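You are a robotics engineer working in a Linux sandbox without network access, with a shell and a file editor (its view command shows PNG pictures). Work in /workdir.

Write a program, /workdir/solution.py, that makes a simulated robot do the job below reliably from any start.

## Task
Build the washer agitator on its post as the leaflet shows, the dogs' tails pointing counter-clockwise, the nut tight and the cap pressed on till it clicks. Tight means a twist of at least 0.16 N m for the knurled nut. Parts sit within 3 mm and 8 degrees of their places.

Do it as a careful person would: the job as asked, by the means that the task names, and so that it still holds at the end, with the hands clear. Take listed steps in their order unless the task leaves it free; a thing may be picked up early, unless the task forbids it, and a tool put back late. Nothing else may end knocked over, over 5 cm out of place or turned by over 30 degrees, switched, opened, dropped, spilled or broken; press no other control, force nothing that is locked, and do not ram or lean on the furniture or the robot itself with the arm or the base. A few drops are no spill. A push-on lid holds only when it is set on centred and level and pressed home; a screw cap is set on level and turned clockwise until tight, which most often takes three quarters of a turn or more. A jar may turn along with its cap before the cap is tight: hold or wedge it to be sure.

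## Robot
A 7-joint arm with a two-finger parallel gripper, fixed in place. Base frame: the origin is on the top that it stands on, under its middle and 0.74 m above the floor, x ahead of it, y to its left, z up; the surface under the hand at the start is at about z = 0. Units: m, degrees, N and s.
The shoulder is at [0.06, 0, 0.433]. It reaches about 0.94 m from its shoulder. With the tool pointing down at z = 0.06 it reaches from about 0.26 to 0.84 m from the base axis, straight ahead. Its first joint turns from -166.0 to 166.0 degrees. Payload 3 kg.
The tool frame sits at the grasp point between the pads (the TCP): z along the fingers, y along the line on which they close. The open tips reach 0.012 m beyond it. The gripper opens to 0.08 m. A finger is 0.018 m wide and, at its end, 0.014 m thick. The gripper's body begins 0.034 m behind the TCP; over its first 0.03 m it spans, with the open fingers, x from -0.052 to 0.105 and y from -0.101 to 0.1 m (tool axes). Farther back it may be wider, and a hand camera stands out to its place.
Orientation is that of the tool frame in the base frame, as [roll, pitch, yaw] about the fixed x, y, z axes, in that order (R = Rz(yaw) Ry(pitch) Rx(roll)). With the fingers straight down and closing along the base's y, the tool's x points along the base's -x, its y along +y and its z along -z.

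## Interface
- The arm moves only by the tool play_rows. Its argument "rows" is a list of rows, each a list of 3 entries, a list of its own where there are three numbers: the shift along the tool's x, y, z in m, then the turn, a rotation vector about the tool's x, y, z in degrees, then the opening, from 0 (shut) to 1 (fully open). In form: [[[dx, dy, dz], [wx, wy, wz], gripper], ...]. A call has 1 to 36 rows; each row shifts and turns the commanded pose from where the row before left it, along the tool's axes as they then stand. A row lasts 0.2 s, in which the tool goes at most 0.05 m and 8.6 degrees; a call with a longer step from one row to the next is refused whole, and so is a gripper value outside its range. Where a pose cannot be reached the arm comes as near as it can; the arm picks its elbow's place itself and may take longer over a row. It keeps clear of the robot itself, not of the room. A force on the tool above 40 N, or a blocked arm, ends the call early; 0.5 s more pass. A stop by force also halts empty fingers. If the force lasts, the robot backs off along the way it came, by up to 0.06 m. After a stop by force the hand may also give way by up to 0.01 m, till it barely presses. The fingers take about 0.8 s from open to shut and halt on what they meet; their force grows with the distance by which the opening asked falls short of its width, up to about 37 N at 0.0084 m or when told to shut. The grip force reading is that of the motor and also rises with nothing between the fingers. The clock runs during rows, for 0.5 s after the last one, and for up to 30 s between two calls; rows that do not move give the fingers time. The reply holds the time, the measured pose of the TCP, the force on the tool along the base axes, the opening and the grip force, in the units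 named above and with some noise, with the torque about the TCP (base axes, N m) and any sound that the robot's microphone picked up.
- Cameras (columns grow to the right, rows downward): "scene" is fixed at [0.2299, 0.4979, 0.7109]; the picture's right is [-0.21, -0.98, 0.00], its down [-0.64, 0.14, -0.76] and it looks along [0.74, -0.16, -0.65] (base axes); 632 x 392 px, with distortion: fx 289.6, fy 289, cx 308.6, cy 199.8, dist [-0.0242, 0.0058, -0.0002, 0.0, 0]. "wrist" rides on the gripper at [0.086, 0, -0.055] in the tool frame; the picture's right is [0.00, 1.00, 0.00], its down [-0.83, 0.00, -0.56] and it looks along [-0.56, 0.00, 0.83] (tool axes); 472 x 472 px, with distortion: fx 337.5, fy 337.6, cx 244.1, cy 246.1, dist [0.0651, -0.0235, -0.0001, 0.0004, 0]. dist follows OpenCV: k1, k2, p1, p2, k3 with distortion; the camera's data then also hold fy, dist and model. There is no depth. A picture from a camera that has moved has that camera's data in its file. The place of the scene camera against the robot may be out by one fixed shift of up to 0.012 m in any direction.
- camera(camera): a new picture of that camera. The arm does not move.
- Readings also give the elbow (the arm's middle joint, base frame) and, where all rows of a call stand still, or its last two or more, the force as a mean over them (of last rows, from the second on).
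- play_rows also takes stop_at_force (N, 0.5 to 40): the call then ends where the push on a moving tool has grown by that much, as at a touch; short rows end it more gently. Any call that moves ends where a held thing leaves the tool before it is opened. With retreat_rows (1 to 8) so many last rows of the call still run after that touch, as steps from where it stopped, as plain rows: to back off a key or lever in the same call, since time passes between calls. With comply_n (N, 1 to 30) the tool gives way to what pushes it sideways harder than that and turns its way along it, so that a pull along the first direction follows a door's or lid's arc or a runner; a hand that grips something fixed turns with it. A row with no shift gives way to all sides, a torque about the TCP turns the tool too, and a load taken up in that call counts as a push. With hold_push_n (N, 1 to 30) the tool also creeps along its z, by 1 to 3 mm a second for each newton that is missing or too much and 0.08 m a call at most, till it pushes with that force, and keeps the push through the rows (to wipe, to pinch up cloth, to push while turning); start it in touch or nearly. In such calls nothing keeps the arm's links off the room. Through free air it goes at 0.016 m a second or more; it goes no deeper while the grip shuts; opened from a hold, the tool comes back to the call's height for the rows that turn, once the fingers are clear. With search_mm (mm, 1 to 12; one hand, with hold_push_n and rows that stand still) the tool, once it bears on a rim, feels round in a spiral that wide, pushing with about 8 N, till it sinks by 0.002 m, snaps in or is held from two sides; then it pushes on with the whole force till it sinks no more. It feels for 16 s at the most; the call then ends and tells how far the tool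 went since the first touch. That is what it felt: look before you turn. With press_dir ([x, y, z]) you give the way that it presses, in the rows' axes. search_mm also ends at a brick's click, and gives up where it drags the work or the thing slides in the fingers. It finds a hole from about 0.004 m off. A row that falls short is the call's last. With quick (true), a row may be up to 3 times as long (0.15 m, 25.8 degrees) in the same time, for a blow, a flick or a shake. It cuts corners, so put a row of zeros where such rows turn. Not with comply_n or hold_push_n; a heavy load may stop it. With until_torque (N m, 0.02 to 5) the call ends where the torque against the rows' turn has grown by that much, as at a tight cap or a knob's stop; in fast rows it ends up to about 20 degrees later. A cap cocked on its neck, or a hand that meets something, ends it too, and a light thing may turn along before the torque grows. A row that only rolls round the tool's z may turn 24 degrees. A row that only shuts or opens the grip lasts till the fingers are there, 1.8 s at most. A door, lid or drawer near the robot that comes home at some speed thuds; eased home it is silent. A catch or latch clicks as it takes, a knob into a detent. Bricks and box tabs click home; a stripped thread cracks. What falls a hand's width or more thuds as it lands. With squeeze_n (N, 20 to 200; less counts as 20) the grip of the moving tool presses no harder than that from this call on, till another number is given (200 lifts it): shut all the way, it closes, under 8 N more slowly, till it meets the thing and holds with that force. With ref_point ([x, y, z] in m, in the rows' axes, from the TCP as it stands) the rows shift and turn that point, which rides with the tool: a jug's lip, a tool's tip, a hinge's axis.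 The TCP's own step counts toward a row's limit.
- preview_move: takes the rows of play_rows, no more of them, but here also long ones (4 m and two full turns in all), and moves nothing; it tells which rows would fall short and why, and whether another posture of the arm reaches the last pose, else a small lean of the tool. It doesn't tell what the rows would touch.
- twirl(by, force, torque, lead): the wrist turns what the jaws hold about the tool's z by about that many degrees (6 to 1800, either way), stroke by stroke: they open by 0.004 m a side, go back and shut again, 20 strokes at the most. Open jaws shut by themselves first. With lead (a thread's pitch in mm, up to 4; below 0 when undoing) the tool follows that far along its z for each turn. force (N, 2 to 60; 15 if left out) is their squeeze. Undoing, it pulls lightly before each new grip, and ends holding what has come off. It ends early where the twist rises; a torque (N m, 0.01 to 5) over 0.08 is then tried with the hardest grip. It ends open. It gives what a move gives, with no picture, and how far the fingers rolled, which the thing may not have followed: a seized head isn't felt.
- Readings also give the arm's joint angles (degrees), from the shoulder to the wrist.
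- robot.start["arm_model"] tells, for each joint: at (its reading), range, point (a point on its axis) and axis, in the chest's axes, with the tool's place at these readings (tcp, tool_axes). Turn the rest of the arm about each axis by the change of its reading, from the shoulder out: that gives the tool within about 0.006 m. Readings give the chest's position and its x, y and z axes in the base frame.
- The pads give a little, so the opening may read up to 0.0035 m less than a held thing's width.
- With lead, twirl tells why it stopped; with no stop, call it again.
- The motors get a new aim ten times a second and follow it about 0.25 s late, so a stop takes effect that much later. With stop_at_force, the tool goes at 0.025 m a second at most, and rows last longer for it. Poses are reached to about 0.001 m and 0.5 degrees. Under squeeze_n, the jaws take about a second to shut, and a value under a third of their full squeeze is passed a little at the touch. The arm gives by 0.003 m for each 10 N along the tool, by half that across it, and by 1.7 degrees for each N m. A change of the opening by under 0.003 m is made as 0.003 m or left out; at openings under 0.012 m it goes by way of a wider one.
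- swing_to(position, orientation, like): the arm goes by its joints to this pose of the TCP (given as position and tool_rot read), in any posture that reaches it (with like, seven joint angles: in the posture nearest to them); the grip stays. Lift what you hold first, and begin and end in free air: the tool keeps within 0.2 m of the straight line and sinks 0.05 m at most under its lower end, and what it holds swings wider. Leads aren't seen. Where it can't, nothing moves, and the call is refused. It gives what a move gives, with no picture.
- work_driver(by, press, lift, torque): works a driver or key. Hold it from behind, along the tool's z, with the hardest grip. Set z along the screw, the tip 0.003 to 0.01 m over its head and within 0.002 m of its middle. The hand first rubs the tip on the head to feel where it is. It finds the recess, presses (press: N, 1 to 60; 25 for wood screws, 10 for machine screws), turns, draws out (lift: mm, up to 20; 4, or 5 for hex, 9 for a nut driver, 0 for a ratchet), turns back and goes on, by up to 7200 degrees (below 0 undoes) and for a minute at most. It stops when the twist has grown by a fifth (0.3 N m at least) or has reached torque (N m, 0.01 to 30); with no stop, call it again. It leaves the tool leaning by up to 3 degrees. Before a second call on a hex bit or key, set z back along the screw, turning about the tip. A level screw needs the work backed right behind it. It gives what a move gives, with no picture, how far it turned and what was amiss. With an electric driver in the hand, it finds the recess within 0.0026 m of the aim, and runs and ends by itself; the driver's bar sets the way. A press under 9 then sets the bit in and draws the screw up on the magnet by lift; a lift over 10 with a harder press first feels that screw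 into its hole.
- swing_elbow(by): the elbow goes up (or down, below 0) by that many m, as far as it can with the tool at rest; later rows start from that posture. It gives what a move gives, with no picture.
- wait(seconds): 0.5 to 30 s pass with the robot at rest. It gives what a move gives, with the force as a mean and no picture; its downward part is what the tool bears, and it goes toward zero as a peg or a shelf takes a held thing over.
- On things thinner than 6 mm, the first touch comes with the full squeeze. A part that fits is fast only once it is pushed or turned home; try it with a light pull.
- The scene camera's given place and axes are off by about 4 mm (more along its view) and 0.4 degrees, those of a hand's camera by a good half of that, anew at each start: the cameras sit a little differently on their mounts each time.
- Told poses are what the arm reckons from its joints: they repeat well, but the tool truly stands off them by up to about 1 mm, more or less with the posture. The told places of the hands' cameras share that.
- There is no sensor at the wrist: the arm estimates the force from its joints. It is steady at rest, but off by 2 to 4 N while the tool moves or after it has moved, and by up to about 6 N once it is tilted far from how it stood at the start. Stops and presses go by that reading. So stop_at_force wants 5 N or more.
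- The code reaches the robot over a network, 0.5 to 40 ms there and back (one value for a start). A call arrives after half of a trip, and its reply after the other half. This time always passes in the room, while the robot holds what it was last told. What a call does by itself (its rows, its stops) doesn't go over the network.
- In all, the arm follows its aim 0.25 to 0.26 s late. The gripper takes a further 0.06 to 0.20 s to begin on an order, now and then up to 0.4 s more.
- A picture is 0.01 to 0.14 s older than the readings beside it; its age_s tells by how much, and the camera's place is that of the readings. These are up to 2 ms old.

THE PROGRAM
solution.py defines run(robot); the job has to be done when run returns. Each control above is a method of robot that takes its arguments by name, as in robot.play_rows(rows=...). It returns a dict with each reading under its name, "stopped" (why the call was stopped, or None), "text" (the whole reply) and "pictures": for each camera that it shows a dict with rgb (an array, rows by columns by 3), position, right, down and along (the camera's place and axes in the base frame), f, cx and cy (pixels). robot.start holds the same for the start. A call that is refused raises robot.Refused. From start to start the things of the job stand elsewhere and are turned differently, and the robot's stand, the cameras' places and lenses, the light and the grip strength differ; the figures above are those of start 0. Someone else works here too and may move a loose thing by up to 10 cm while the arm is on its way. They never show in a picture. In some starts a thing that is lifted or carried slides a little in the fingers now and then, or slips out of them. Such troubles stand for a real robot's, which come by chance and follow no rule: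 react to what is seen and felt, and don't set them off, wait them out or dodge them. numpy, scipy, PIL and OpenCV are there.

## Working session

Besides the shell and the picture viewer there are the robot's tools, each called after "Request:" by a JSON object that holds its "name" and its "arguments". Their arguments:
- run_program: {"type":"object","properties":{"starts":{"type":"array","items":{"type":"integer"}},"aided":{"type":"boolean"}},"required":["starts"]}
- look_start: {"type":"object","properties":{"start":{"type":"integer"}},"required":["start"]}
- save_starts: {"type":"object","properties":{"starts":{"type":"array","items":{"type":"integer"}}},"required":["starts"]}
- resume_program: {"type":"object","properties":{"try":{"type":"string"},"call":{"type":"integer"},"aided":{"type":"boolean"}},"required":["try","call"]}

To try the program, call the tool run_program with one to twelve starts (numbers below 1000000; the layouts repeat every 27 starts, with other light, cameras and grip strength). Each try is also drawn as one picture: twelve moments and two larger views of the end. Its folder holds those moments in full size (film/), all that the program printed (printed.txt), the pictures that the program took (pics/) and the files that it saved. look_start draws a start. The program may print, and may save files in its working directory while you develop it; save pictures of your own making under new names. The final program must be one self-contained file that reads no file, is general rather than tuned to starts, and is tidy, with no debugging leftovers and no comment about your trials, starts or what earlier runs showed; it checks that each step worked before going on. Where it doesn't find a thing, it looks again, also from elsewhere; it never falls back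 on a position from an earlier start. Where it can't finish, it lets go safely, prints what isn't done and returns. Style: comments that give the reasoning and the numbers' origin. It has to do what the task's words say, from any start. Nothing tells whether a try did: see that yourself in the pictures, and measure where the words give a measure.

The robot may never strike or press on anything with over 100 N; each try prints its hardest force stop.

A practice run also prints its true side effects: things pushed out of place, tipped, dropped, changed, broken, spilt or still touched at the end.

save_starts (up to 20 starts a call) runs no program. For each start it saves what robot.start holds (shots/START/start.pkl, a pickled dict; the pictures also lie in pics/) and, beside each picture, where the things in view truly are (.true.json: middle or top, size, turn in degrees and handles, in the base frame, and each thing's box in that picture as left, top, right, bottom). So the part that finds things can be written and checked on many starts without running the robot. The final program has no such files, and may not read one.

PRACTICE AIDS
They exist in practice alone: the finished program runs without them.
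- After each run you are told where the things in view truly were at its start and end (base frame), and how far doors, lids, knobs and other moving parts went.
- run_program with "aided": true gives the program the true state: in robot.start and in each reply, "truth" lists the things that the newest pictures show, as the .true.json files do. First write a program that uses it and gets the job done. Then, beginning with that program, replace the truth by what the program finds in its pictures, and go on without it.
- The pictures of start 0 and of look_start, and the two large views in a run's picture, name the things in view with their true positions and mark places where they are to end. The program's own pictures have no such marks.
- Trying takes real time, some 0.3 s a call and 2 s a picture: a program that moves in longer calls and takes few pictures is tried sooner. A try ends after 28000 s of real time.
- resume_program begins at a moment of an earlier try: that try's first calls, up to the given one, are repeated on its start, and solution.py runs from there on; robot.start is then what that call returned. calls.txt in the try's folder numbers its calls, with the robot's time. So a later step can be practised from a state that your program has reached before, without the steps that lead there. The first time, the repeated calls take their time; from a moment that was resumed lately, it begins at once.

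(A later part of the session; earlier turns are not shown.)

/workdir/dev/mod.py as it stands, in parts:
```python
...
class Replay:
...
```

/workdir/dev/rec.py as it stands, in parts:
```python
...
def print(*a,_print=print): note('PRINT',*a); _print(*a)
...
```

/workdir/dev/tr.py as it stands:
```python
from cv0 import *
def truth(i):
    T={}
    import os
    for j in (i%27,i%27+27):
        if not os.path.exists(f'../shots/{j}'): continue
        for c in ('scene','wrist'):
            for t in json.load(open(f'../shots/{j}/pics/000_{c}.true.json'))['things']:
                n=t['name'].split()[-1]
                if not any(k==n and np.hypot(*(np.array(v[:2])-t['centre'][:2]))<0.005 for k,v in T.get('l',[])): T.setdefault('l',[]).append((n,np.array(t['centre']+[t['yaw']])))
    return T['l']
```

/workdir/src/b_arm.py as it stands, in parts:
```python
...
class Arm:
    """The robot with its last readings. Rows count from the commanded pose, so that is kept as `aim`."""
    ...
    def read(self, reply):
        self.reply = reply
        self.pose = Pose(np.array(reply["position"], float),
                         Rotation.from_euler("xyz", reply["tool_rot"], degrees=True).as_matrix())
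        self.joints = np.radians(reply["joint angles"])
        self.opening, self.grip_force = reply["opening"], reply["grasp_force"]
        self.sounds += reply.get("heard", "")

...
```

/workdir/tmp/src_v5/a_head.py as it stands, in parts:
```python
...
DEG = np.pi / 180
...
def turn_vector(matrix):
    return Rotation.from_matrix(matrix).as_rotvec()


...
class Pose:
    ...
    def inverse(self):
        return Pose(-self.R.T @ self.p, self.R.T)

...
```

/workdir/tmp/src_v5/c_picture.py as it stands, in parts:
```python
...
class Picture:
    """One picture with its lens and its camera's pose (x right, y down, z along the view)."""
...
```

```bash
cd /workdir; tail -c +29001 src/g_job.py; cat dev/rec.py dev/build.sh dev/t30.py dev/ty.py
```

```text
# ---- development wrapper: records every reply ----
import pickle, time, traceback, os
np.set_printoptions(precision=4,suppress=True,linewidth=170)
LOG=[]
def note(*a):
    LOG.append(' '.join(str(x) for x in a))
def mm(v,d=1): return '['+' '.join(f'{x*1000:.{d}f}' for x in v)+']'
STD=('t','stops so far','position','tool_rot','wrist_force','ft_torque','opening','grasp_force','joint angles','elbow','chest position','chest axes','mean force',"joints allow a turn about the tool's z of")
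class Recorder:
    def __init__(self,robot):
        self._r=robot; self.start=robot.start; self.Refused=robot.Refused; self.log=[('start',{},robot.start)]
    def __getattr__(self,name):
        def call(**kw):
            try: r=getattr(self._r,name)(**kw)
            except self._r.Refused as e:
                self.log.append((name,kw,str(e))); note('REFUSED',name,e); raise
            self.log.append((name,kw,r))
            if name!='camera':
                extra=' | '.join(l for l in r['text'].split('\n') if l.split(':')[0] not in STD)
                note(f"  #{len(self.log)-1} {name[:5]} {len(kw.get('rows',[]))}",{k:v for k,v in kw.items() if k not in('rows','position','orientation','like','press_dir')} or '',
                     f"t{r.get('t')} p{mm(r['position'])} F{r['wrist_force']} o{r['opening']*1000:.1f} g{r['grasp_force']}", np.round(r['joint angles']).astype(int).tolist() if name=='swing_to' else '',extra.replace('the force on the tool changed by as much as was asked; the commanded pose now lies on the row\'s line, as far along as the tool got','TOUCH')[:400])
            return r
        return call
_locate=locate
SHOTS=[]; FITS=[]
import sys
_look=Arm.look
def _l(self):
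    p=_look(self); p.k=len(REC.log)-1; return p
Arm.look=_l
def locate(picture,kind,guess,ranges,others=(),frame=None):
    pose,match=_locate(picture,kind,guess,ranges,others,frame)
    f=frame or guess
    if QUIET:
        QUIET[0].append((match,picture,kind,guess,ranges,others,frame,pose)); return pose,match
    return record(match,picture,kind,guess,ranges,others,frame,pose,sys._getframe(1).f_code.co_name)
QUIET=[]
_bm=Bench.measure
def _m(self,thing,picture,postures):
    QUIET.append([])
    try: r=_bm(self,thing,picture,postures)
    finally: got=QUIET.pop()
    if got:
        best=max(got,key=lambda g:g[0]); record(*best,'bench_measure')
        if len(postures)>1: LOG[-1]+=' postures '+' '.join(f'{max(g[0] for g in got if g[2] is k):.2f}' for k in postures)
    return r
Bench.measure=_m
def record(match,picture,kind,guess,ranges,others,frame,pose,who):
    f=frame or guess
    note(f" L{len(SHOTS)} #{len(REC.log)-1} {kind.name[-6:]} m{match:.2f} p{mm(pose.p)} yaw{pose.yaw/DEG:.1f} lean{pose.lean/DEG:.1f} d{mm((pose.p-guess.p)@f.R)} r{(turn_vector(pose.R@guess.R.T)@f.R/DEG).round(1)}")
    sh=in_sight(picture,pose,kind.edges,[b for t in others for b in t.kind.blockers(t.pose)]+kind.blockers(pose))
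    tp=lambda q: None if q is None else (q.p,q.R)
    FITS.append(dict(k=getattr(picture,'k',None),camera=tp(picture.camera),usable=np.packbits(picture.usable>0.5),tool=tp(picture.tool),kind=kind.name,guess=tp(guess),ranges=ranges,others=[(t.kind.name,tp(t.pose)) for t in others],frame=tp(frame),pose=tp(pose),match=match,who=who))
    im=cv2.resize(picture.rgb.astype(np.uint8),None,fx=2,fy=2,interpolation=cv2.INTER_CUBIC)
    if len(sh.points):
        px,n=pixels_and_normals(picture,pose,sh); off,w=nearest_edges(picture,px,n,2)
        for p,o,ww in zip(px,off,w):
            cv2.circle(im,tuple(np.round(((p+0.5)*2-0.5)*4).astype(int).tolist()),6,(0,255,0) if (abs(o)<1 and ww>0.1) else (255,0,0),-1,cv2.LINE_AA,2)
        c=(px.max(0)+px.min(0)); h=int(max(60,(px.max(0)-px.min(0)).max()*1.25))
        im=cv2.getRectSubPix(im,(2*h,2*h),(float(c[0]),float(c[1])))
    im=cv2.resize(im,(400,400),interpolation=cv2.INTER_AREA); cv2.putText(im,f'L{len(SHOTS)} #{len(REC.log)-1} {match:.2f}',(4,18),0,0.6,(255,0,255),2)
    SHOTS.append(cv2.imencode('.jpg',im[:,:,::-1],[1,92])[1])
    return pose,match
def traced(cls,name):
    f=getattr(cls,name)
    def g(self,*a,**k):
        note(f'{name}',*[getattr(x,'name',None) or getattr(getattr(x,'kind',None),'name','') for x in a])
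        try: return f(self,*a,**k)
        except Trouble as e:
            note(f'TROUBLE in {name}: {e}'); raise
    setattr(cls,name,g)
for _c in (Job,Hand,Bench):
  for _n in ('install','inspect','pick','set_on','screw_on','relocate','empty_hand','press_on','put_down','survey_again','resume_on_post','roll_over','put_aside','true_up'):
    if hasattr(_c,_n): traced(_c,_n)
_fp=Bench.find_parts
def _f(self,*a):
    _fp(self,*a); note('  parts',*[f'{t.kind.name[-4:]}{mm(t.pose.p[:2],0)}' for t in self.loose])
Bench.find_parts=_f
_pk=Hand.grasp
def _p(self,part,ap,*a):
    h,t=heading_and_tilt((part.pose*ap.label.tool).R); note(f'  grip cost {ap.cost:.1f} heading {h/DEG:.0f} tilt {t/DEG:.0f}'); return _pk(self,part,ap,*a)
Hand.grasp=_p
def print(*a,_print=print): note('PRINT',*a); _print(*a)
_run=run
def run(robot):
    r=Recorder(robot); globals()['REC']=r; t=time.time()
    try: _run(r)
    except Exception: __import__('builtins').print(traceback.format_exc()[-200:]); note('\n'.join(l for l in traceback.format_exc().split('\n') if not l.startswith('    ') and ' in g' not in l))
    finally:
        print=__import__('builtins').print
        if not os.environ.get('REPLAY'): pickle.dump(r.log,open('log.pkl','wb'))
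        pickle.dump(SHOTS,open('shots.pkl','wb')); pickle.dump(FITS,open('fits.pkl','wb')); open('notes.txt','w').write('\n'.join(LOG)+'\n')
        print('calls',len(r.log),'real',round(time.time()-t),'cpu',round(time.process_time()))
#!/bin/bash
# usage: build.sh [extra files] -> solution.py
cd /workdir; cat src/[a-y]_*.py "$@" > solution.py; python3 -m py_compile solution.py && wc -l solution.py
from mod import *
import sys
for run in ('027_start4','027_start1','027_start6','027_start8','026_start0'):
    r=Replay(run); a=Arm(r); L=r.log; out=[]
    for k,(n,kw,x) in enumerate(L):
        if n=='camera' and isinstance(L[k-1][2],dict) and 'position' in L[k-1][2]:
            a.read(L[k-1][2]); t=Picture(x['pictures']['wrist']).camera*a.told_mount.inverse(); d=a.pose.inverse()*t
            out.append([*(d.p*1000),*(turn_vector(d.R)/DEG)])
    out=np.array(out); print(run,np.median(out,0).round(2),np.percentile(np.abs(out-np.median(out,0)),[50,90],axis=0).round(2).tolist())
s=r.start; print(s['arm_model']['tcp'],s['arm_model']['tool_axes'],s['position'],s['tool_rot'],s['chest position'],{k:v for k,v in s['pictures']['wrist'].items() if k!='rgb'})
print(L[3][2]['text'])
import pickle,sys,glob,numpy as np
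for run in sys.argv[1:]:
  for d in sorted(glob.glob(f'/workdir/runs/{run}*')):
    L=pickle.load(open(d+'/log.pkl','rb')); last=None; out=[]
    for k,(n,kw,r) in enumerate(L):
        if isinstance(r,dict) and n=='camera':
            T=r.get('truth',[])
            cam=[t for t in T if 'cam' in t['name'] and 0.07<t['centre'][2]<0.08]
            if cam:
                c=cam[0]; dogs=[t for t in T if 't dog' in t['name'] and abs(t['centre'][2]-0.07)<0.002]
                s=f"{(c['yaw']+45)%90-45:.0f}"+str([int((t['yaw']-c['yaw']+45)%90-45) for t in dogs]).replace(' ','')
                if s!=last: out.append(f'#{k}:{s}'); last=s
    base=[l for l in open(d+'/notes.txt') if ' base m' in l][-1].split('yaw')[1].split()[0]
    print(d[-10:],'base',f'{(float(base)+45)%90-45:.1f}',' '.join(out))
```

```bash
cd /workdir/dev; cat mod.py | head -60; cat > t31.py <<'E'
from mod import *
import sys
run='027_start4'
r=Replay(run); a=Arm(r); L=r.log
n=0
for k,(nm,kw,x) in enumerate(L):
    if nm=='camera' and k>60 and n<2:
        print(k,{kk:v for kk,v in x.items() if kk not in('pictures','truth')}); print({kk:v for kk,v in x['pictures']['wrist'].items() if kk!='rgb'}); n+=1
for k in range(60,110):
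    nm,kw,x=L[k]
    if nm=='camera':
        t=Picture(x['pictures']['wrist']).camera*a.told_mount.inverse(); print(k,'CAM ',(t.p*1000).round(2),Rotation.from_matrix(t.R).as_euler('xyz',degrees=True).round(2),x.get('t'))
    elif isinstance(x,dict): print(k,nm[:4],np.array(x['position'])*1000,x['tool_rot'],x['t'],len(kw.get('rows',[])))
E
python3 t31.py
```

```text
import glob,os
src=''.join(open(f).read() for f in sorted(glob.glob('/workdir/src/[a-y]_*.py')))
exec(compile(src,'all','exec'),globals())
import pickle,json
from cv0 import mont, loadpic, grid
from tr import truth
np.set_printoptions(precision=4,suppress=True,linewidth=170)
def told(p,R,pic):
    return Pose(np.array(p),R).inverse()*Picture(pic).camera
def loadp(f,opening=0.08):
    d=pickle.load(open(f,'rb')); m=told(d['p'],d['R'],d['pic']); return Picture(d['pic'],m,m,opening)
def startpics(i):
    s=pickle.load(open(f'/workdir/shots/{i}/start.pkl','rb'))
    m=told(s['position'],Rotation.from_euler('xyz',s['tool_rot'],degrees=True).as_matrix(),s['pictures']['wrist'])
    return Picture(s['pictures']['scene']),Picture(s['pictures']['wrist'],m,m,0.08)
def overlay(picture,pose,edges,blockers,half=None,zoom=2,reach=2):
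    sh=in_sight(picture,pose,edges,blockers)
    px,n=pixels_and_normals(picture,pose,sh); off,w=nearest_edges(picture,px,n,reach)
    im=cv2.resize(picture.rgb.astype(np.uint8),None,fx=zoom,fy=zoom,interpolation=cv2.INTER_CUBIC)
    for p,o,ww in zip(px,off,w):
        c=(0,255,0) if (abs(o)<1 and ww>0.1) else (255,0,0)
        cv2.circle(im,tuple(np.round(((p+0.5)*zoom-0.5)*4).astype(int).tolist()),4,c,-1,cv2.LINE_AA,2)
    if half:
        u,v=((px.max(0)+px.min(0))/2*zoom).astype(int) if len(px) else (236*zoom,236*zoom); h=int(half*zoom)
        im=cv2.copyMakeBorder(im,h,h,h,h,0)[v:v+2*h,u:u+2*h]
    return im
class Replay:
    class Refused(Exception): pass
    def __init__(self,run):
        d=sorted(glob.glob(f'/workdir/runs/{run}*'))[-1]; self.dir=d
        self.log=pickle.load(open(d+'/log.pkl','rb')); self.start=self.log[0][2]; self.k=0
    def __getattr__(self,name):
        def call(**kw):
            self.k+=1; n,k0,r=self.log[self.k]
            if n!=name: raise RuntimeError(f'replay diverged at {self.k}: {name} vs {n}')
            if isinstance(r,str): raise self.Refused(r)
            return r
        return call
    def pics(self,mount=None):
        a=Arm(self); out=[]; op=0.08
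        for k,(n,kw,r) in enumerate(self.log):
            if n=='camera': out.append((k,Picture(r['pictures']['wrist'],mount or a.told_mount,a.told_mount,op)))
            elif not isinstance(r,str): op=r['opening']
        return out

KINDS={k.name:k for k in (BASE,*STEPS)}
def fits(run,kinds=None):
    d=sorted(glob.glob(f'/workdir/runs/{run}*'))[-1]
    L=pickle.load(open(d+'/log.pkl','rb')); F=pickle.load(open(d+'/fits.pkl','rb')); out=[]; P=lambda q: None if q is None else Pose(*q)
    for i,f in enumerate(F):
        if (kinds and f['kind'] not in kinds) or f['k'] is None: continue
        r=L[f['k']][2]; p=Picture(r['pictures']['wrist']); p.camera=P(f['camera']); p.tool=P(f['tool'])
        p.usable=np.unpackbits(f['usable'])[:p.usable.size].reshape(p.usable.shape).astype(np.float32)
        out.append(dict(f,i=i,run=run,picture=p,kind=KINDS[f['kind']],guess=P(f['guess']),frame=P(f['frame']),pose=P(f['pose']),others=[Thing(KINDS[n],P(q)) for n,q in f['others']],truth=r.get('truth')))
    return out
65 {'stopped': None, 'text': 'taken', 'taken': ''}
{'position': array([0.5288, 0.0135, 0.2935]), 'right': array([-0.8649,  0.5018, -0.002 ]), 'down': array([ 0.4946,  0.8519, -0.1722]), 'along': array([-0.0848, -0.1499, -0.985 ]), 'f': 337.5, 'cx': 244.1, 'cy': 246.1, 'fy': 337.6, 'dist': array([ 0.0651, -0.0235, -0.0001,  0.0004,  0.    ]), 'model': 'radial', 'age_s': 0.024}
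68 {'stopped': None, 'text': 'taken', 'taken': ''}
{'position': array([0.5292, 0.0146, 0.2226]), 'right': array([-0.8622,  0.5067, -0.0009]), 'down': array([ 0.4986,  0.8481, -0.1792]), 'along': array([-0.09  , -0.155 , -0.9838]), 'f': 337.5, 'cx': 244.1, 'cy': 246.1, 'fy': 337.6, 'dist': array([ 0.0651, -0.0235, -0.0001,  0.0004,  0.    ]), 'model': 'radial', 'age_s': 0.03}
60 CAM  [847.93  51.98  74.31] [179.87 -44.09 -33.65] None
61 swin [848.   50.6 219.2] [179.7, -44.0, -33.6] 84.3 0
62 swin [541.4  33.5 220.6] [-179.9, -44.2, -120.1] 86.4 0
63 swin [541.2  33.  194.3] [-179.9, -44.3, -120.1] 87.2 0
64 play [541.2  33.  194.6] [-179.9, -44.2, -120.1] 88.5 4
65 CAM  [540.96  33.56 194.06] [-179.87  -44.2  -120.11] None
66 play [541.   33.8 194.5] [180.0, -44.6, -120.4] 89.7 3
67 play [541.   33.5 123.2] [-179.9, -44.6, -120.4] 93.8 18
68 CAM  [541.03  34.03 123.  ] [-179.95  -44.61 -120.38] None
69 play [541.   33.5 123.1] [-180.0, -44.6, -119.9] 95.0 3
70 play [541.5  33.   93.7] [-180.0, -44.6, -119.9] 97.6 9
71 CAM  [541.52  33.48  93.31] [-179.93  -44.56 -119.9 ] None
72 play [540.5  32.9  93.8] [-180.0, -44.6, -119.9] 98.6 1
73 play [565.3  75.4 143.9] [-180.0, -44.6, -119.9] 100.7 8
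74 play [565.3  75.4 143.8] [-180.0, -44.6, -119.9] 101.8 1
75 CAM  [565.3   75.77 143.21] [-179.94  -44.58 -119.88] None
76 swin [701.6 -33.5 173.3] [179.8, -34.1, 179.9] 103.9 0
77 CAM  [701.24 -33.36 172.68] [179.79 -34.15 179.96] None
78 swin [655.8 -33.4  77.7] [-179.9, -0.2, -165.1] 107.0 0
79 CAM  [655.89 -32.93  77.59] [-179.82   -0.18 -165.06] None
80 play [655.8 -33.5  77.5] [-179.9, -0.3, -165.1] 111.2 1
81 swin [698.9 -19.6  74.2] [-179.7, -35.0, -159.6] 113.4 0
82 CAM  [698.74 -19.59  73.57] [-179.74  -35.03 -159.52] None
83 play [679.7 -27.   45.3] [-179.7, -35.0, -160.4] 115.2 6
84 play [661.  -34.   16.9] [-179.7, -35.0, -160.4] 117.5 9
85 CAM  [660.84 -33.53  16.48] [-179.75  -35.02 -160.36] None
86 play [661.  -34.   16.8] [-179.7, -35.0, -160.4] 119.0 1
87 play [682.7 -26.4  61.5] [-179.7, -35.0, -160.4] 120.9 7
88 CAM  [682.54 -25.92  61.28] [-179.77  -35.02 -160.37] None
89 swin [567.8  37.6 179.1] [-179.6, -34.2, 179.7] 123.0 0
90 play [567.4  37.4 178.8] [-179.6, -34.2, 179.7] 124.4 4
91 CAM  [567.11  37.74 178.57] [-179.63  -34.17  179.75] None
92 play [566.6  37.8 179.4] [180.0, -35.7, 179.5] 125.5 3
93 play [566.8  37.4 100.2] [180.0, -35.7, 179.5] 130.1 20
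94 CAM  [566.37  37.55  99.71] [179.91 -35.71 179.54] None
95 play [566.8  37.5 100.2] [-180.0, -35.7, 180.0] 131.2 3
96 play [567.6  37.3  80.7] [180.0, -35.6, 180.0] 133.0 6
97 CAM  [567.22  37.54  80.51] [ 179.95  -35.56 -179.97] None
98 play [566.4  37.2  79.6] [-179.9, -36.1, 179.9] 133.9 1
99 play [607.3  37.4 136.7] [-179.9, -36.1, 179.9] 136.1 8
100 play [607.2  37.4 136.6] [-179.9, -36.1, -180.0] 137.2 1
101 swin [578.1  32.6 167.4] [179.8, -34.0, -179.9] 138.2 0
102 CAM  [577.77  33.08 166.88] [ 179.76  -34.01 -179.89] None
103 swin [681.9 226.9 173.7] [179.9, -34.0, -119.9] 141.1 0
104 CAM  [681.88 227.28 172.99] [ 179.89  -33.99 -119.87] None
105 swin [660.3 186.8  78. ] [179.9, 0.2, -165.1] 144.8 0
106 CAM  [660.28 186.98  77.81] [ 179.93    0.16 -165.14] None
107 play [660.2 186.7  77.9] [179.9, 0.2, -165.1] 149.0 1
108 swin [637.5 178.1  81.6] [-180.0, -22.0, 14.3] 154.2 0
109 CAM  [636.67 179.32  80.9 ] [-179.94  -22.09   14.25] None
```

```bash
cd /workdir/dev; python3 t30.py | cut -c1-600; cat > t31.py <<'E'
from mod import *
for run in ('027_start4','027_start1','027_start6','027_start8','026_start0'):
    r=Replay(run); a=Arm(r); L=r.log; out={}
    m0=a.pose.inverse()*Picture(r.start['pictures']['wrist']).camera
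    print(run,'mount(model)',(a.told_mount.p*1000).round(2),'mount(reading)',(m0.p*1000).round(2), (turn_vector(m0.R)/DEG).round(2),(turn_vector(a.told_mount.R)/DEG).round(2))
    for k,(n,kw,x) in enumerate(L):
        if n=='camera' and isinstance(L[k-1][2],dict) and 'position' in L[k-1][2]:
            a.read(L[k-1][2]); m=a.pose.inverse()*Picture(x['pictures']['wrist']).camera
            out.setdefault(L[k-1][0],[]).append([*(m.p*1000),*(turn_vector(m.R@m0.R.T)/DEG)])
    for n,o in out.items():
        o=np.array(o); print('  ',n,len(o),np.median(o,0).round(2),np.percentile(np.abs(o-np.median(o,0)),[50,90,100],axis=0).round(2).tolist())
E
python3 t31.py
```

```text
027_start4 [-0.15  0.1   0.24  0.01  0.03 -0.02] [[0.37, 0.25, 0.17, 0.04, 0.04, 0.03], [0.73, 0.91, 0.4, 0.09, 0.1, 0.05]]
027_start1 [-0.07  0.41 -0.02 -0.01  0.05 -0.  ] [[0.37, 0.35, 0.18, 0.06, 0.05, 0.03], [0.76, 1.03, 0.44, 0.13, 0.16, 0.07]]
027_start6 [-0.69 -0.18 -0.29 -0.05 -0.09  0.04] [[0.3, 0.34, 0.19, 0.04, 0.06, 0.03], [0.91, 0.92, 0.55, 0.13, 0.14, 0.07]]
027_start8 [-0.55  0.41 -0.41 -0.08 -0.07 -0.04] [[0.29, 0.26, 0.19, 0.04, 0.05, 0.03], [0.57, 0.88, 0.5, 0.09, 0.11, 0.07]]
026_start0 [ 0.14  0.08 -0.04  0.08 -0.01  0.01] [[0.26, 0.24, 0.14, 0.05, 0.05, 0.03], [0.59, 0.85, 0.32, 0.13, 0.14, 0.07]]
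[0.4838, 0.0376, -0.0028] [[-1.0, -0.0001, -0.0001], [-0.0001, 1.0, 0.0002], [0.0001, 0.0002, -1.0]] [0.484, 0.0377, 0.43] [180.0, 0.0, 180.0] [0.0001, 0.0, 0.4329] {'position': array([0.3983, 0.037 , 0.4848]), 'right': array([-0.0015,  1.    ,  0.0018]), 'down': array([0.8266, 0.0001, 0.5629]), 'along': array([ 0.5629,  0.0023, -0.8266]), 'f': 337.5, 'cx': 244.1, 'cy': 246.1, 'fy': 337.6, 'dist': array([ 0.0651, -0.0235, -0.0001,  0.0004,  0.    ]), 'model': 'radial', 'age_s': 0.032}
taken
027_start4 mount(model) [ 86.14   0.33 -54.94] mount(reading) [ 86.2   0.5 -55.1] [-26.85 -26.8   87.14] [-26.88 -26.83  87.16]
   swing_to 42 [ 85.83   0.44 -54.77   0.01   0.     0.01] [[0.4, 0.22, 0.23, 0.05, 0.03, 0.03], [0.73, 0.94, 0.44, 0.09, 0.09, 0.06], [0.98, 1.39, 0.63, 0.14, 0.12, 0.08]]
   play_rows 58 [ 85.99   0.39 -54.74  -0.02  -0.01   0.01] [[0.31, 0.24, 0.18, 0.04, 0.04, 0.03], [0.74, 0.9, 0.41, 0.09, 0.11, 0.05], [0.95, 1.15, 0.51, 0.12, 0.14, 0.08]]
027_start1 mount(model) [ 85.89  -0.8  -54.61] mount(reading) [ 85.7  -0.7 -54.9] [-26.88 -26.92  87.1 ] [-26.86 -26.92  87.08]
   swing_to 56 [ 85.86  -0.24 -54.75   0.04   0.08  -0.02] [[0.44, 0.36, 0.16, 0.07, 0.06, 0.03], [0.83, 0.76, 0.49, 0.14, 0.16, 0.08], [1.15, 1.35, 0.59, 0.23, 0.19, 0.12]]
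   play_rows 61 [ 85.77  -0.48 -54.74  -0.01   0.03  -0.03] [[0.3, 0.27, 0.16, 0.07, 0.05, 0.03], [0.69, 1.01, 0.35, 0.13, 0.19, 0.06], [0.82, 1.58, 0.49, 0.17, 0.23, 0.11]]
027_start6 mount(model) [ 86.62  -0.13 -54.31] mount(reading) [ 86.39  -0.5  -54.25] [-26.65 -26.8   87.1 ] [-26.67 -26.82  87.08]
   swing_to 44 [ 86.1   -0.22 -54.45  -0.06  -0.12   0.01] [[0.32, 0.26, 0.17, 0.06, 0.07, 0.04], [0.71, 0.65, 0.4, 0.13, 0.14, 0.07], [0.88, 0.76, 0.84, 0.15, 0.17, 0.08]]
   play_rows 58 [ 85.99  -0.36 -54.46  -0.05  -0.12   0.03] [[0.2, 0.23, 0.18, 0.04, 0.05, 0.03], [0.85, 0.8, 0.35, 0.13, 0.12, 0.06], [0.89, 1.1, 0.87, 0.17, 0.18, 0.13]]
027_start8 mount(model) [ 86.11   0.09 -54.49] mount(reading) [ 86.1    0.15 -54.5 ] [-26.67 -26.8   87.13] [-26.71 -26.77  87.14]
   swing_to 41 [ 85.64   0.34 -54.85  -0.11  -0.07  -0.04] [[0.3, 0.22, 0.15, 0.04, 0.06, 0.04], [0.61, 0.65, 0.45, 0.09, 0.1, 0.07], [0.74, 1.36, 0.72, 0.12, 0.14, 0.1]]
   play_rows 58 [ 85.6    0.33 -54.83  -0.13  -0.08  -0.05] [[0.21, 0.22, 0.14, 0.04, 0.05, 0.03], [0.45, 0.73, 0.35, 0.09, 0.11, 0.08], [0.69, 1.03, 0.75, 0.15, 0.14, 0.12]]
026_start0 mount(model) [ 85.59  -0.58 -54.71] mount(reading) [ 85.7  -0.7 -54.8] [-26.93 -26.73  87.02] [-26.91 -26.73  87.02]
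   swing_to 80 [ 85.71  -0.32 -54.8    0.09  -0.     0.02] [[0.37, 0.36, 0.15, 0.06, 0.06, 0.03], [0.71, 0.97, 0.46, 0.13, 0.16, 0.07], [1.06, 1.14, 0.84, 0.2, 0.19, 0.11]]
   play_rows 63 [ 85.76  -0.52 -54.75   0.09  -0.01   0.01] [[0.23, 0.2, 0.15, 0.05, 0.04, 0.04], [0.59, 0.92, 0.34, 0.12, 0.11, 0.06], [0.73, 1.36, 0.58, 0.18, 0.15, 0.1]]
```

```bash
cd /workdir/dev; cat > t31.py <<'E'
from mod import *
for run in ('027_start4','027_start1','027_start6','027_start8','026_start0'):
    r=Replay(run); a=Arm(r); L=r.log; A=[];y=[];ks=[];J=[]
    for k,(n,kw,x) in enumerate(L):
        if n=='camera' and isinstance(L[k-1][2],dict) and 'position' in L[k-1][2]:
            a.read(L[k-1][2]); c=Picture(x['pictures']['wrist']).camera
            A.append(np.hstack([a.pose.R,np.eye(3)])); y.append(c.p-a.pose.p); ks.append(k); J.append(a.joints)
    A=np.array(A);y=np.array(y)
    s=np.linalg.lstsq(A.reshape(-1,6),y.ravel(),rcond=None)[0]; res=(y-A@s)*1000
    print(run,(s*1000).round(2),res.std(0).round(2),np.abs(res).max(0).round(2))
    if run=='027_start4':
        for k,e,j in list(zip(ks,res,J))[10:45]: print(k,L[k-1][0][:4],e.round(2),np.degrees(j).round().astype(int))
E
python3 t31.py
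```

```text
027_start4 [ 85.66   0.01 -54.63  -0.47   0.52   0.14] [0.15 0.16 0.16] [0.31 0.54 0.39]
25 swin [-0.28 -0.11 -0.19] [16 52  1 75  0 87  2]
28 swin [ 0.08 -0.05  0.26] [ 27  68   0  64 -22  87 -23]
31 play [-0.2  -0.05 -0.04] [ 25  67  -1  75 -24  77 -22]
34 play [-0.   -0.25 -0.14] [ 26  66   0  72 -23  82 -23]
39 play [ 0.24  0.07 -0.04] [  3  37   0 104   2  83   2]
42 play [0.15 0.04 0.28] [ 3 50  0 98  2 77  2]
45 play [ 0.14 -0.26 -0.07] [ 3 52  0 97  2 76  2]
49 play [ 0.11 -0.16 -0.03] [ 3 53  0 86  2 86  2]
51 swin [ 0.18 -0.16  0.03] [  9  60   1  67 -44  50 -82]
54 swin [ 0.07  0.3  -0.14] [  6  64  -1  76 -82  26 -67]
57 play [-0.05 -0.17 -0.04] [  2  80   2  55 -76  26 -78]
60 play [ 0.25 -0.17 -0.14] [  5  68  -1  70 -80  26 -71]
65 play [-0.14  0.11 -0.12] [ 15  29   0 117 -32  71 -25]
68 play [0.21 0.05 0.22] [ 15  38  -1 114 -33  66 -22]
71 play [ 0.06 -0.    0.02] [ 15  42  -1 112 -34  64 -20]
75 play [ 0.06 -0.1  -0.18] [ 17  40   1 107 -30  72 -22]
77 swin [-0.02 -0.11 -0.19] [-2 60  0 62 -1 93 -2]
79 swin [-0.01  0.16  0.04] [ -3  44   0 112   0  24 -18]
82 swin [ 0.07 -0.36 -0.22] [  2  70  -1  59 -10  85 -15]
85 play [ 0.06  0.13 -0.02] [  1  69  -1  70 -10  75 -14]
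88 play [0.06 0.13 0.18] [  2  67  -1  66 -10  81 -14]
91 play [-0.09  0.08  0.14] [  2  34   2 107   1  73   3]
94 play [-0.14 -0.16 -0.08] [  2  45   1 103   1  68   3]
97 play [-0.18 -0.03  0.18] [  2  47   1 102   1  67   3]
102 swin [-0.06  0.23 -0.12] [  2  37   1 104   1  73   2]
104 swin [ 0.07 -0.19 -0.32] [ 25  58   0  65 -19  86 -28]
106 swin [-0.09 -0.06  0.04] [ 18  47   0 105   0  28   2]
109 swin [-0.07  0.33 -0.27] [  20   45   -1  122    5  -10 -180]
112 play [-0.13 -0.31 -0.07] [  19   57   -1  110    3  -10 -179]
115 play [ 0.17 -0.01 -0.07] [  19   48   -2  119    2   -9 -177]
118 play [0.19 0.04 0.23] [ 11  19   0 136 -39  36 -45]
121 play [ 0.08  0.18 -0.09] [ 14  32  -3 131 -46  30 -36]
124 play [-0.    0.15  0.02] [ 13  34  -3 130 -46  28 -35]
132 swin [-0.11 -0.09 -0.12] [ 17  27  -1 124 -36  54 -31]
134 swin [-0.08  0.34 -0.15] [ 29  56   1  71 -36  68 -57]
027_start1 [ 85.6    0.01 -54.52   0.    -0.75   0.24] [0.16 0.17 0.15] [0.44 0.4  0.42]
027_start6 [ 86.22  -0.02 -54.21  -0.07  -0.62   0.16] [0.16 0.15 0.16] [0.4  0.39 0.39]
027_start8 [ 85.59  -0.01 -54.51  -0.53   0.2    0.25] [0.16 0.16 0.15] [0.55 0.37 0.44]
026_start0 [ 85.61  -0.01 -54.58   0.1   -0.67   0.22] [0.17 0.17 0.17] [0.59 0.37 0.55]
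```

```bash
cd /workdir/dev; cat t28.py; cat ed.py; cat rp.py; ls ../runs | tail -12; cp -r ../src ../tmp/src_v6
```

```text
from mod import *
import sys
TOP=replace(DOG,edges=DOG.edges[DOG.edges.points[:,2]>0.006])
E=[];M=[];C=[]
for run in sys.argv[1:]:
    for f in fits(run,['ratchet dog']):
        if abs(f['ranges'][5]-45*DEG)>1e-6: continue
        p=f['picture']; pose,m=locate(p,TOP,f['guess'],f['ranges'],f['others']); c=pose(DOG.middle)
        T=[t for t in f['truth'] if 't dog' in t['name'] and level_distance(t['centre'],c)<0.008 and t['centre'][2]>0.06]
        r,g,b=p.sample(p.rgb,pose(circle(0.0046,0.012,8,span=(160,380)).points)[None])[0].mean(0)
        if T: E.append(wrap(pose.yaw-T[0]['yaw']*DEG)/DEG); M.append((m,r/b))
        else: C.append((m,r/b))
print(np.mean(E),np.std(E),np.min(E),np.max(E),np.min(M,0),np.max(C,0))
def sub(f,a,b):
    f='/workdir/src/'+f; s=open(f).read(); assert s.count(a)==1,(f,a,s.count(a)); open(f,'w').write(s.replace(a,b))
def cut(f,a,b,new):
    f='/workdir/src/'+f; s=open(f).read(); i=s.index(a); j=s.index(b,i) if b else len(s); open(f,'w').write(s[:i]+new+s[j:])
A,B,C,D,P,F,G='a_head.py b_arm.py c_picture.py d_fit.py e_parts.py f_bench.py g_job.py'.split()
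# replay a recorded run through the current sources: python3 rp.py RUN [patch.py]
import sys,os
os.environ['REPLAY']='1'
from mod import *
import mod
G=vars(mod)
if len(sys.argv)>2: exec(open(sys.argv[2]).read(),G)
exec(compile(open('/workdir/dev/rec.py').read(),'rec','exec'),G)
r=Replay(sys.argv[1]); os.makedirs('/workdir/tmp/rp',exist_ok=True); os.chdir('/workdir/tmp/rp')
G['run'](r)
025_start13
025_start2
025_start3
025_start5
025_start7
026_start0
026_start1
026_start12
027_start1
027_start4
027_start6
027_start8
```

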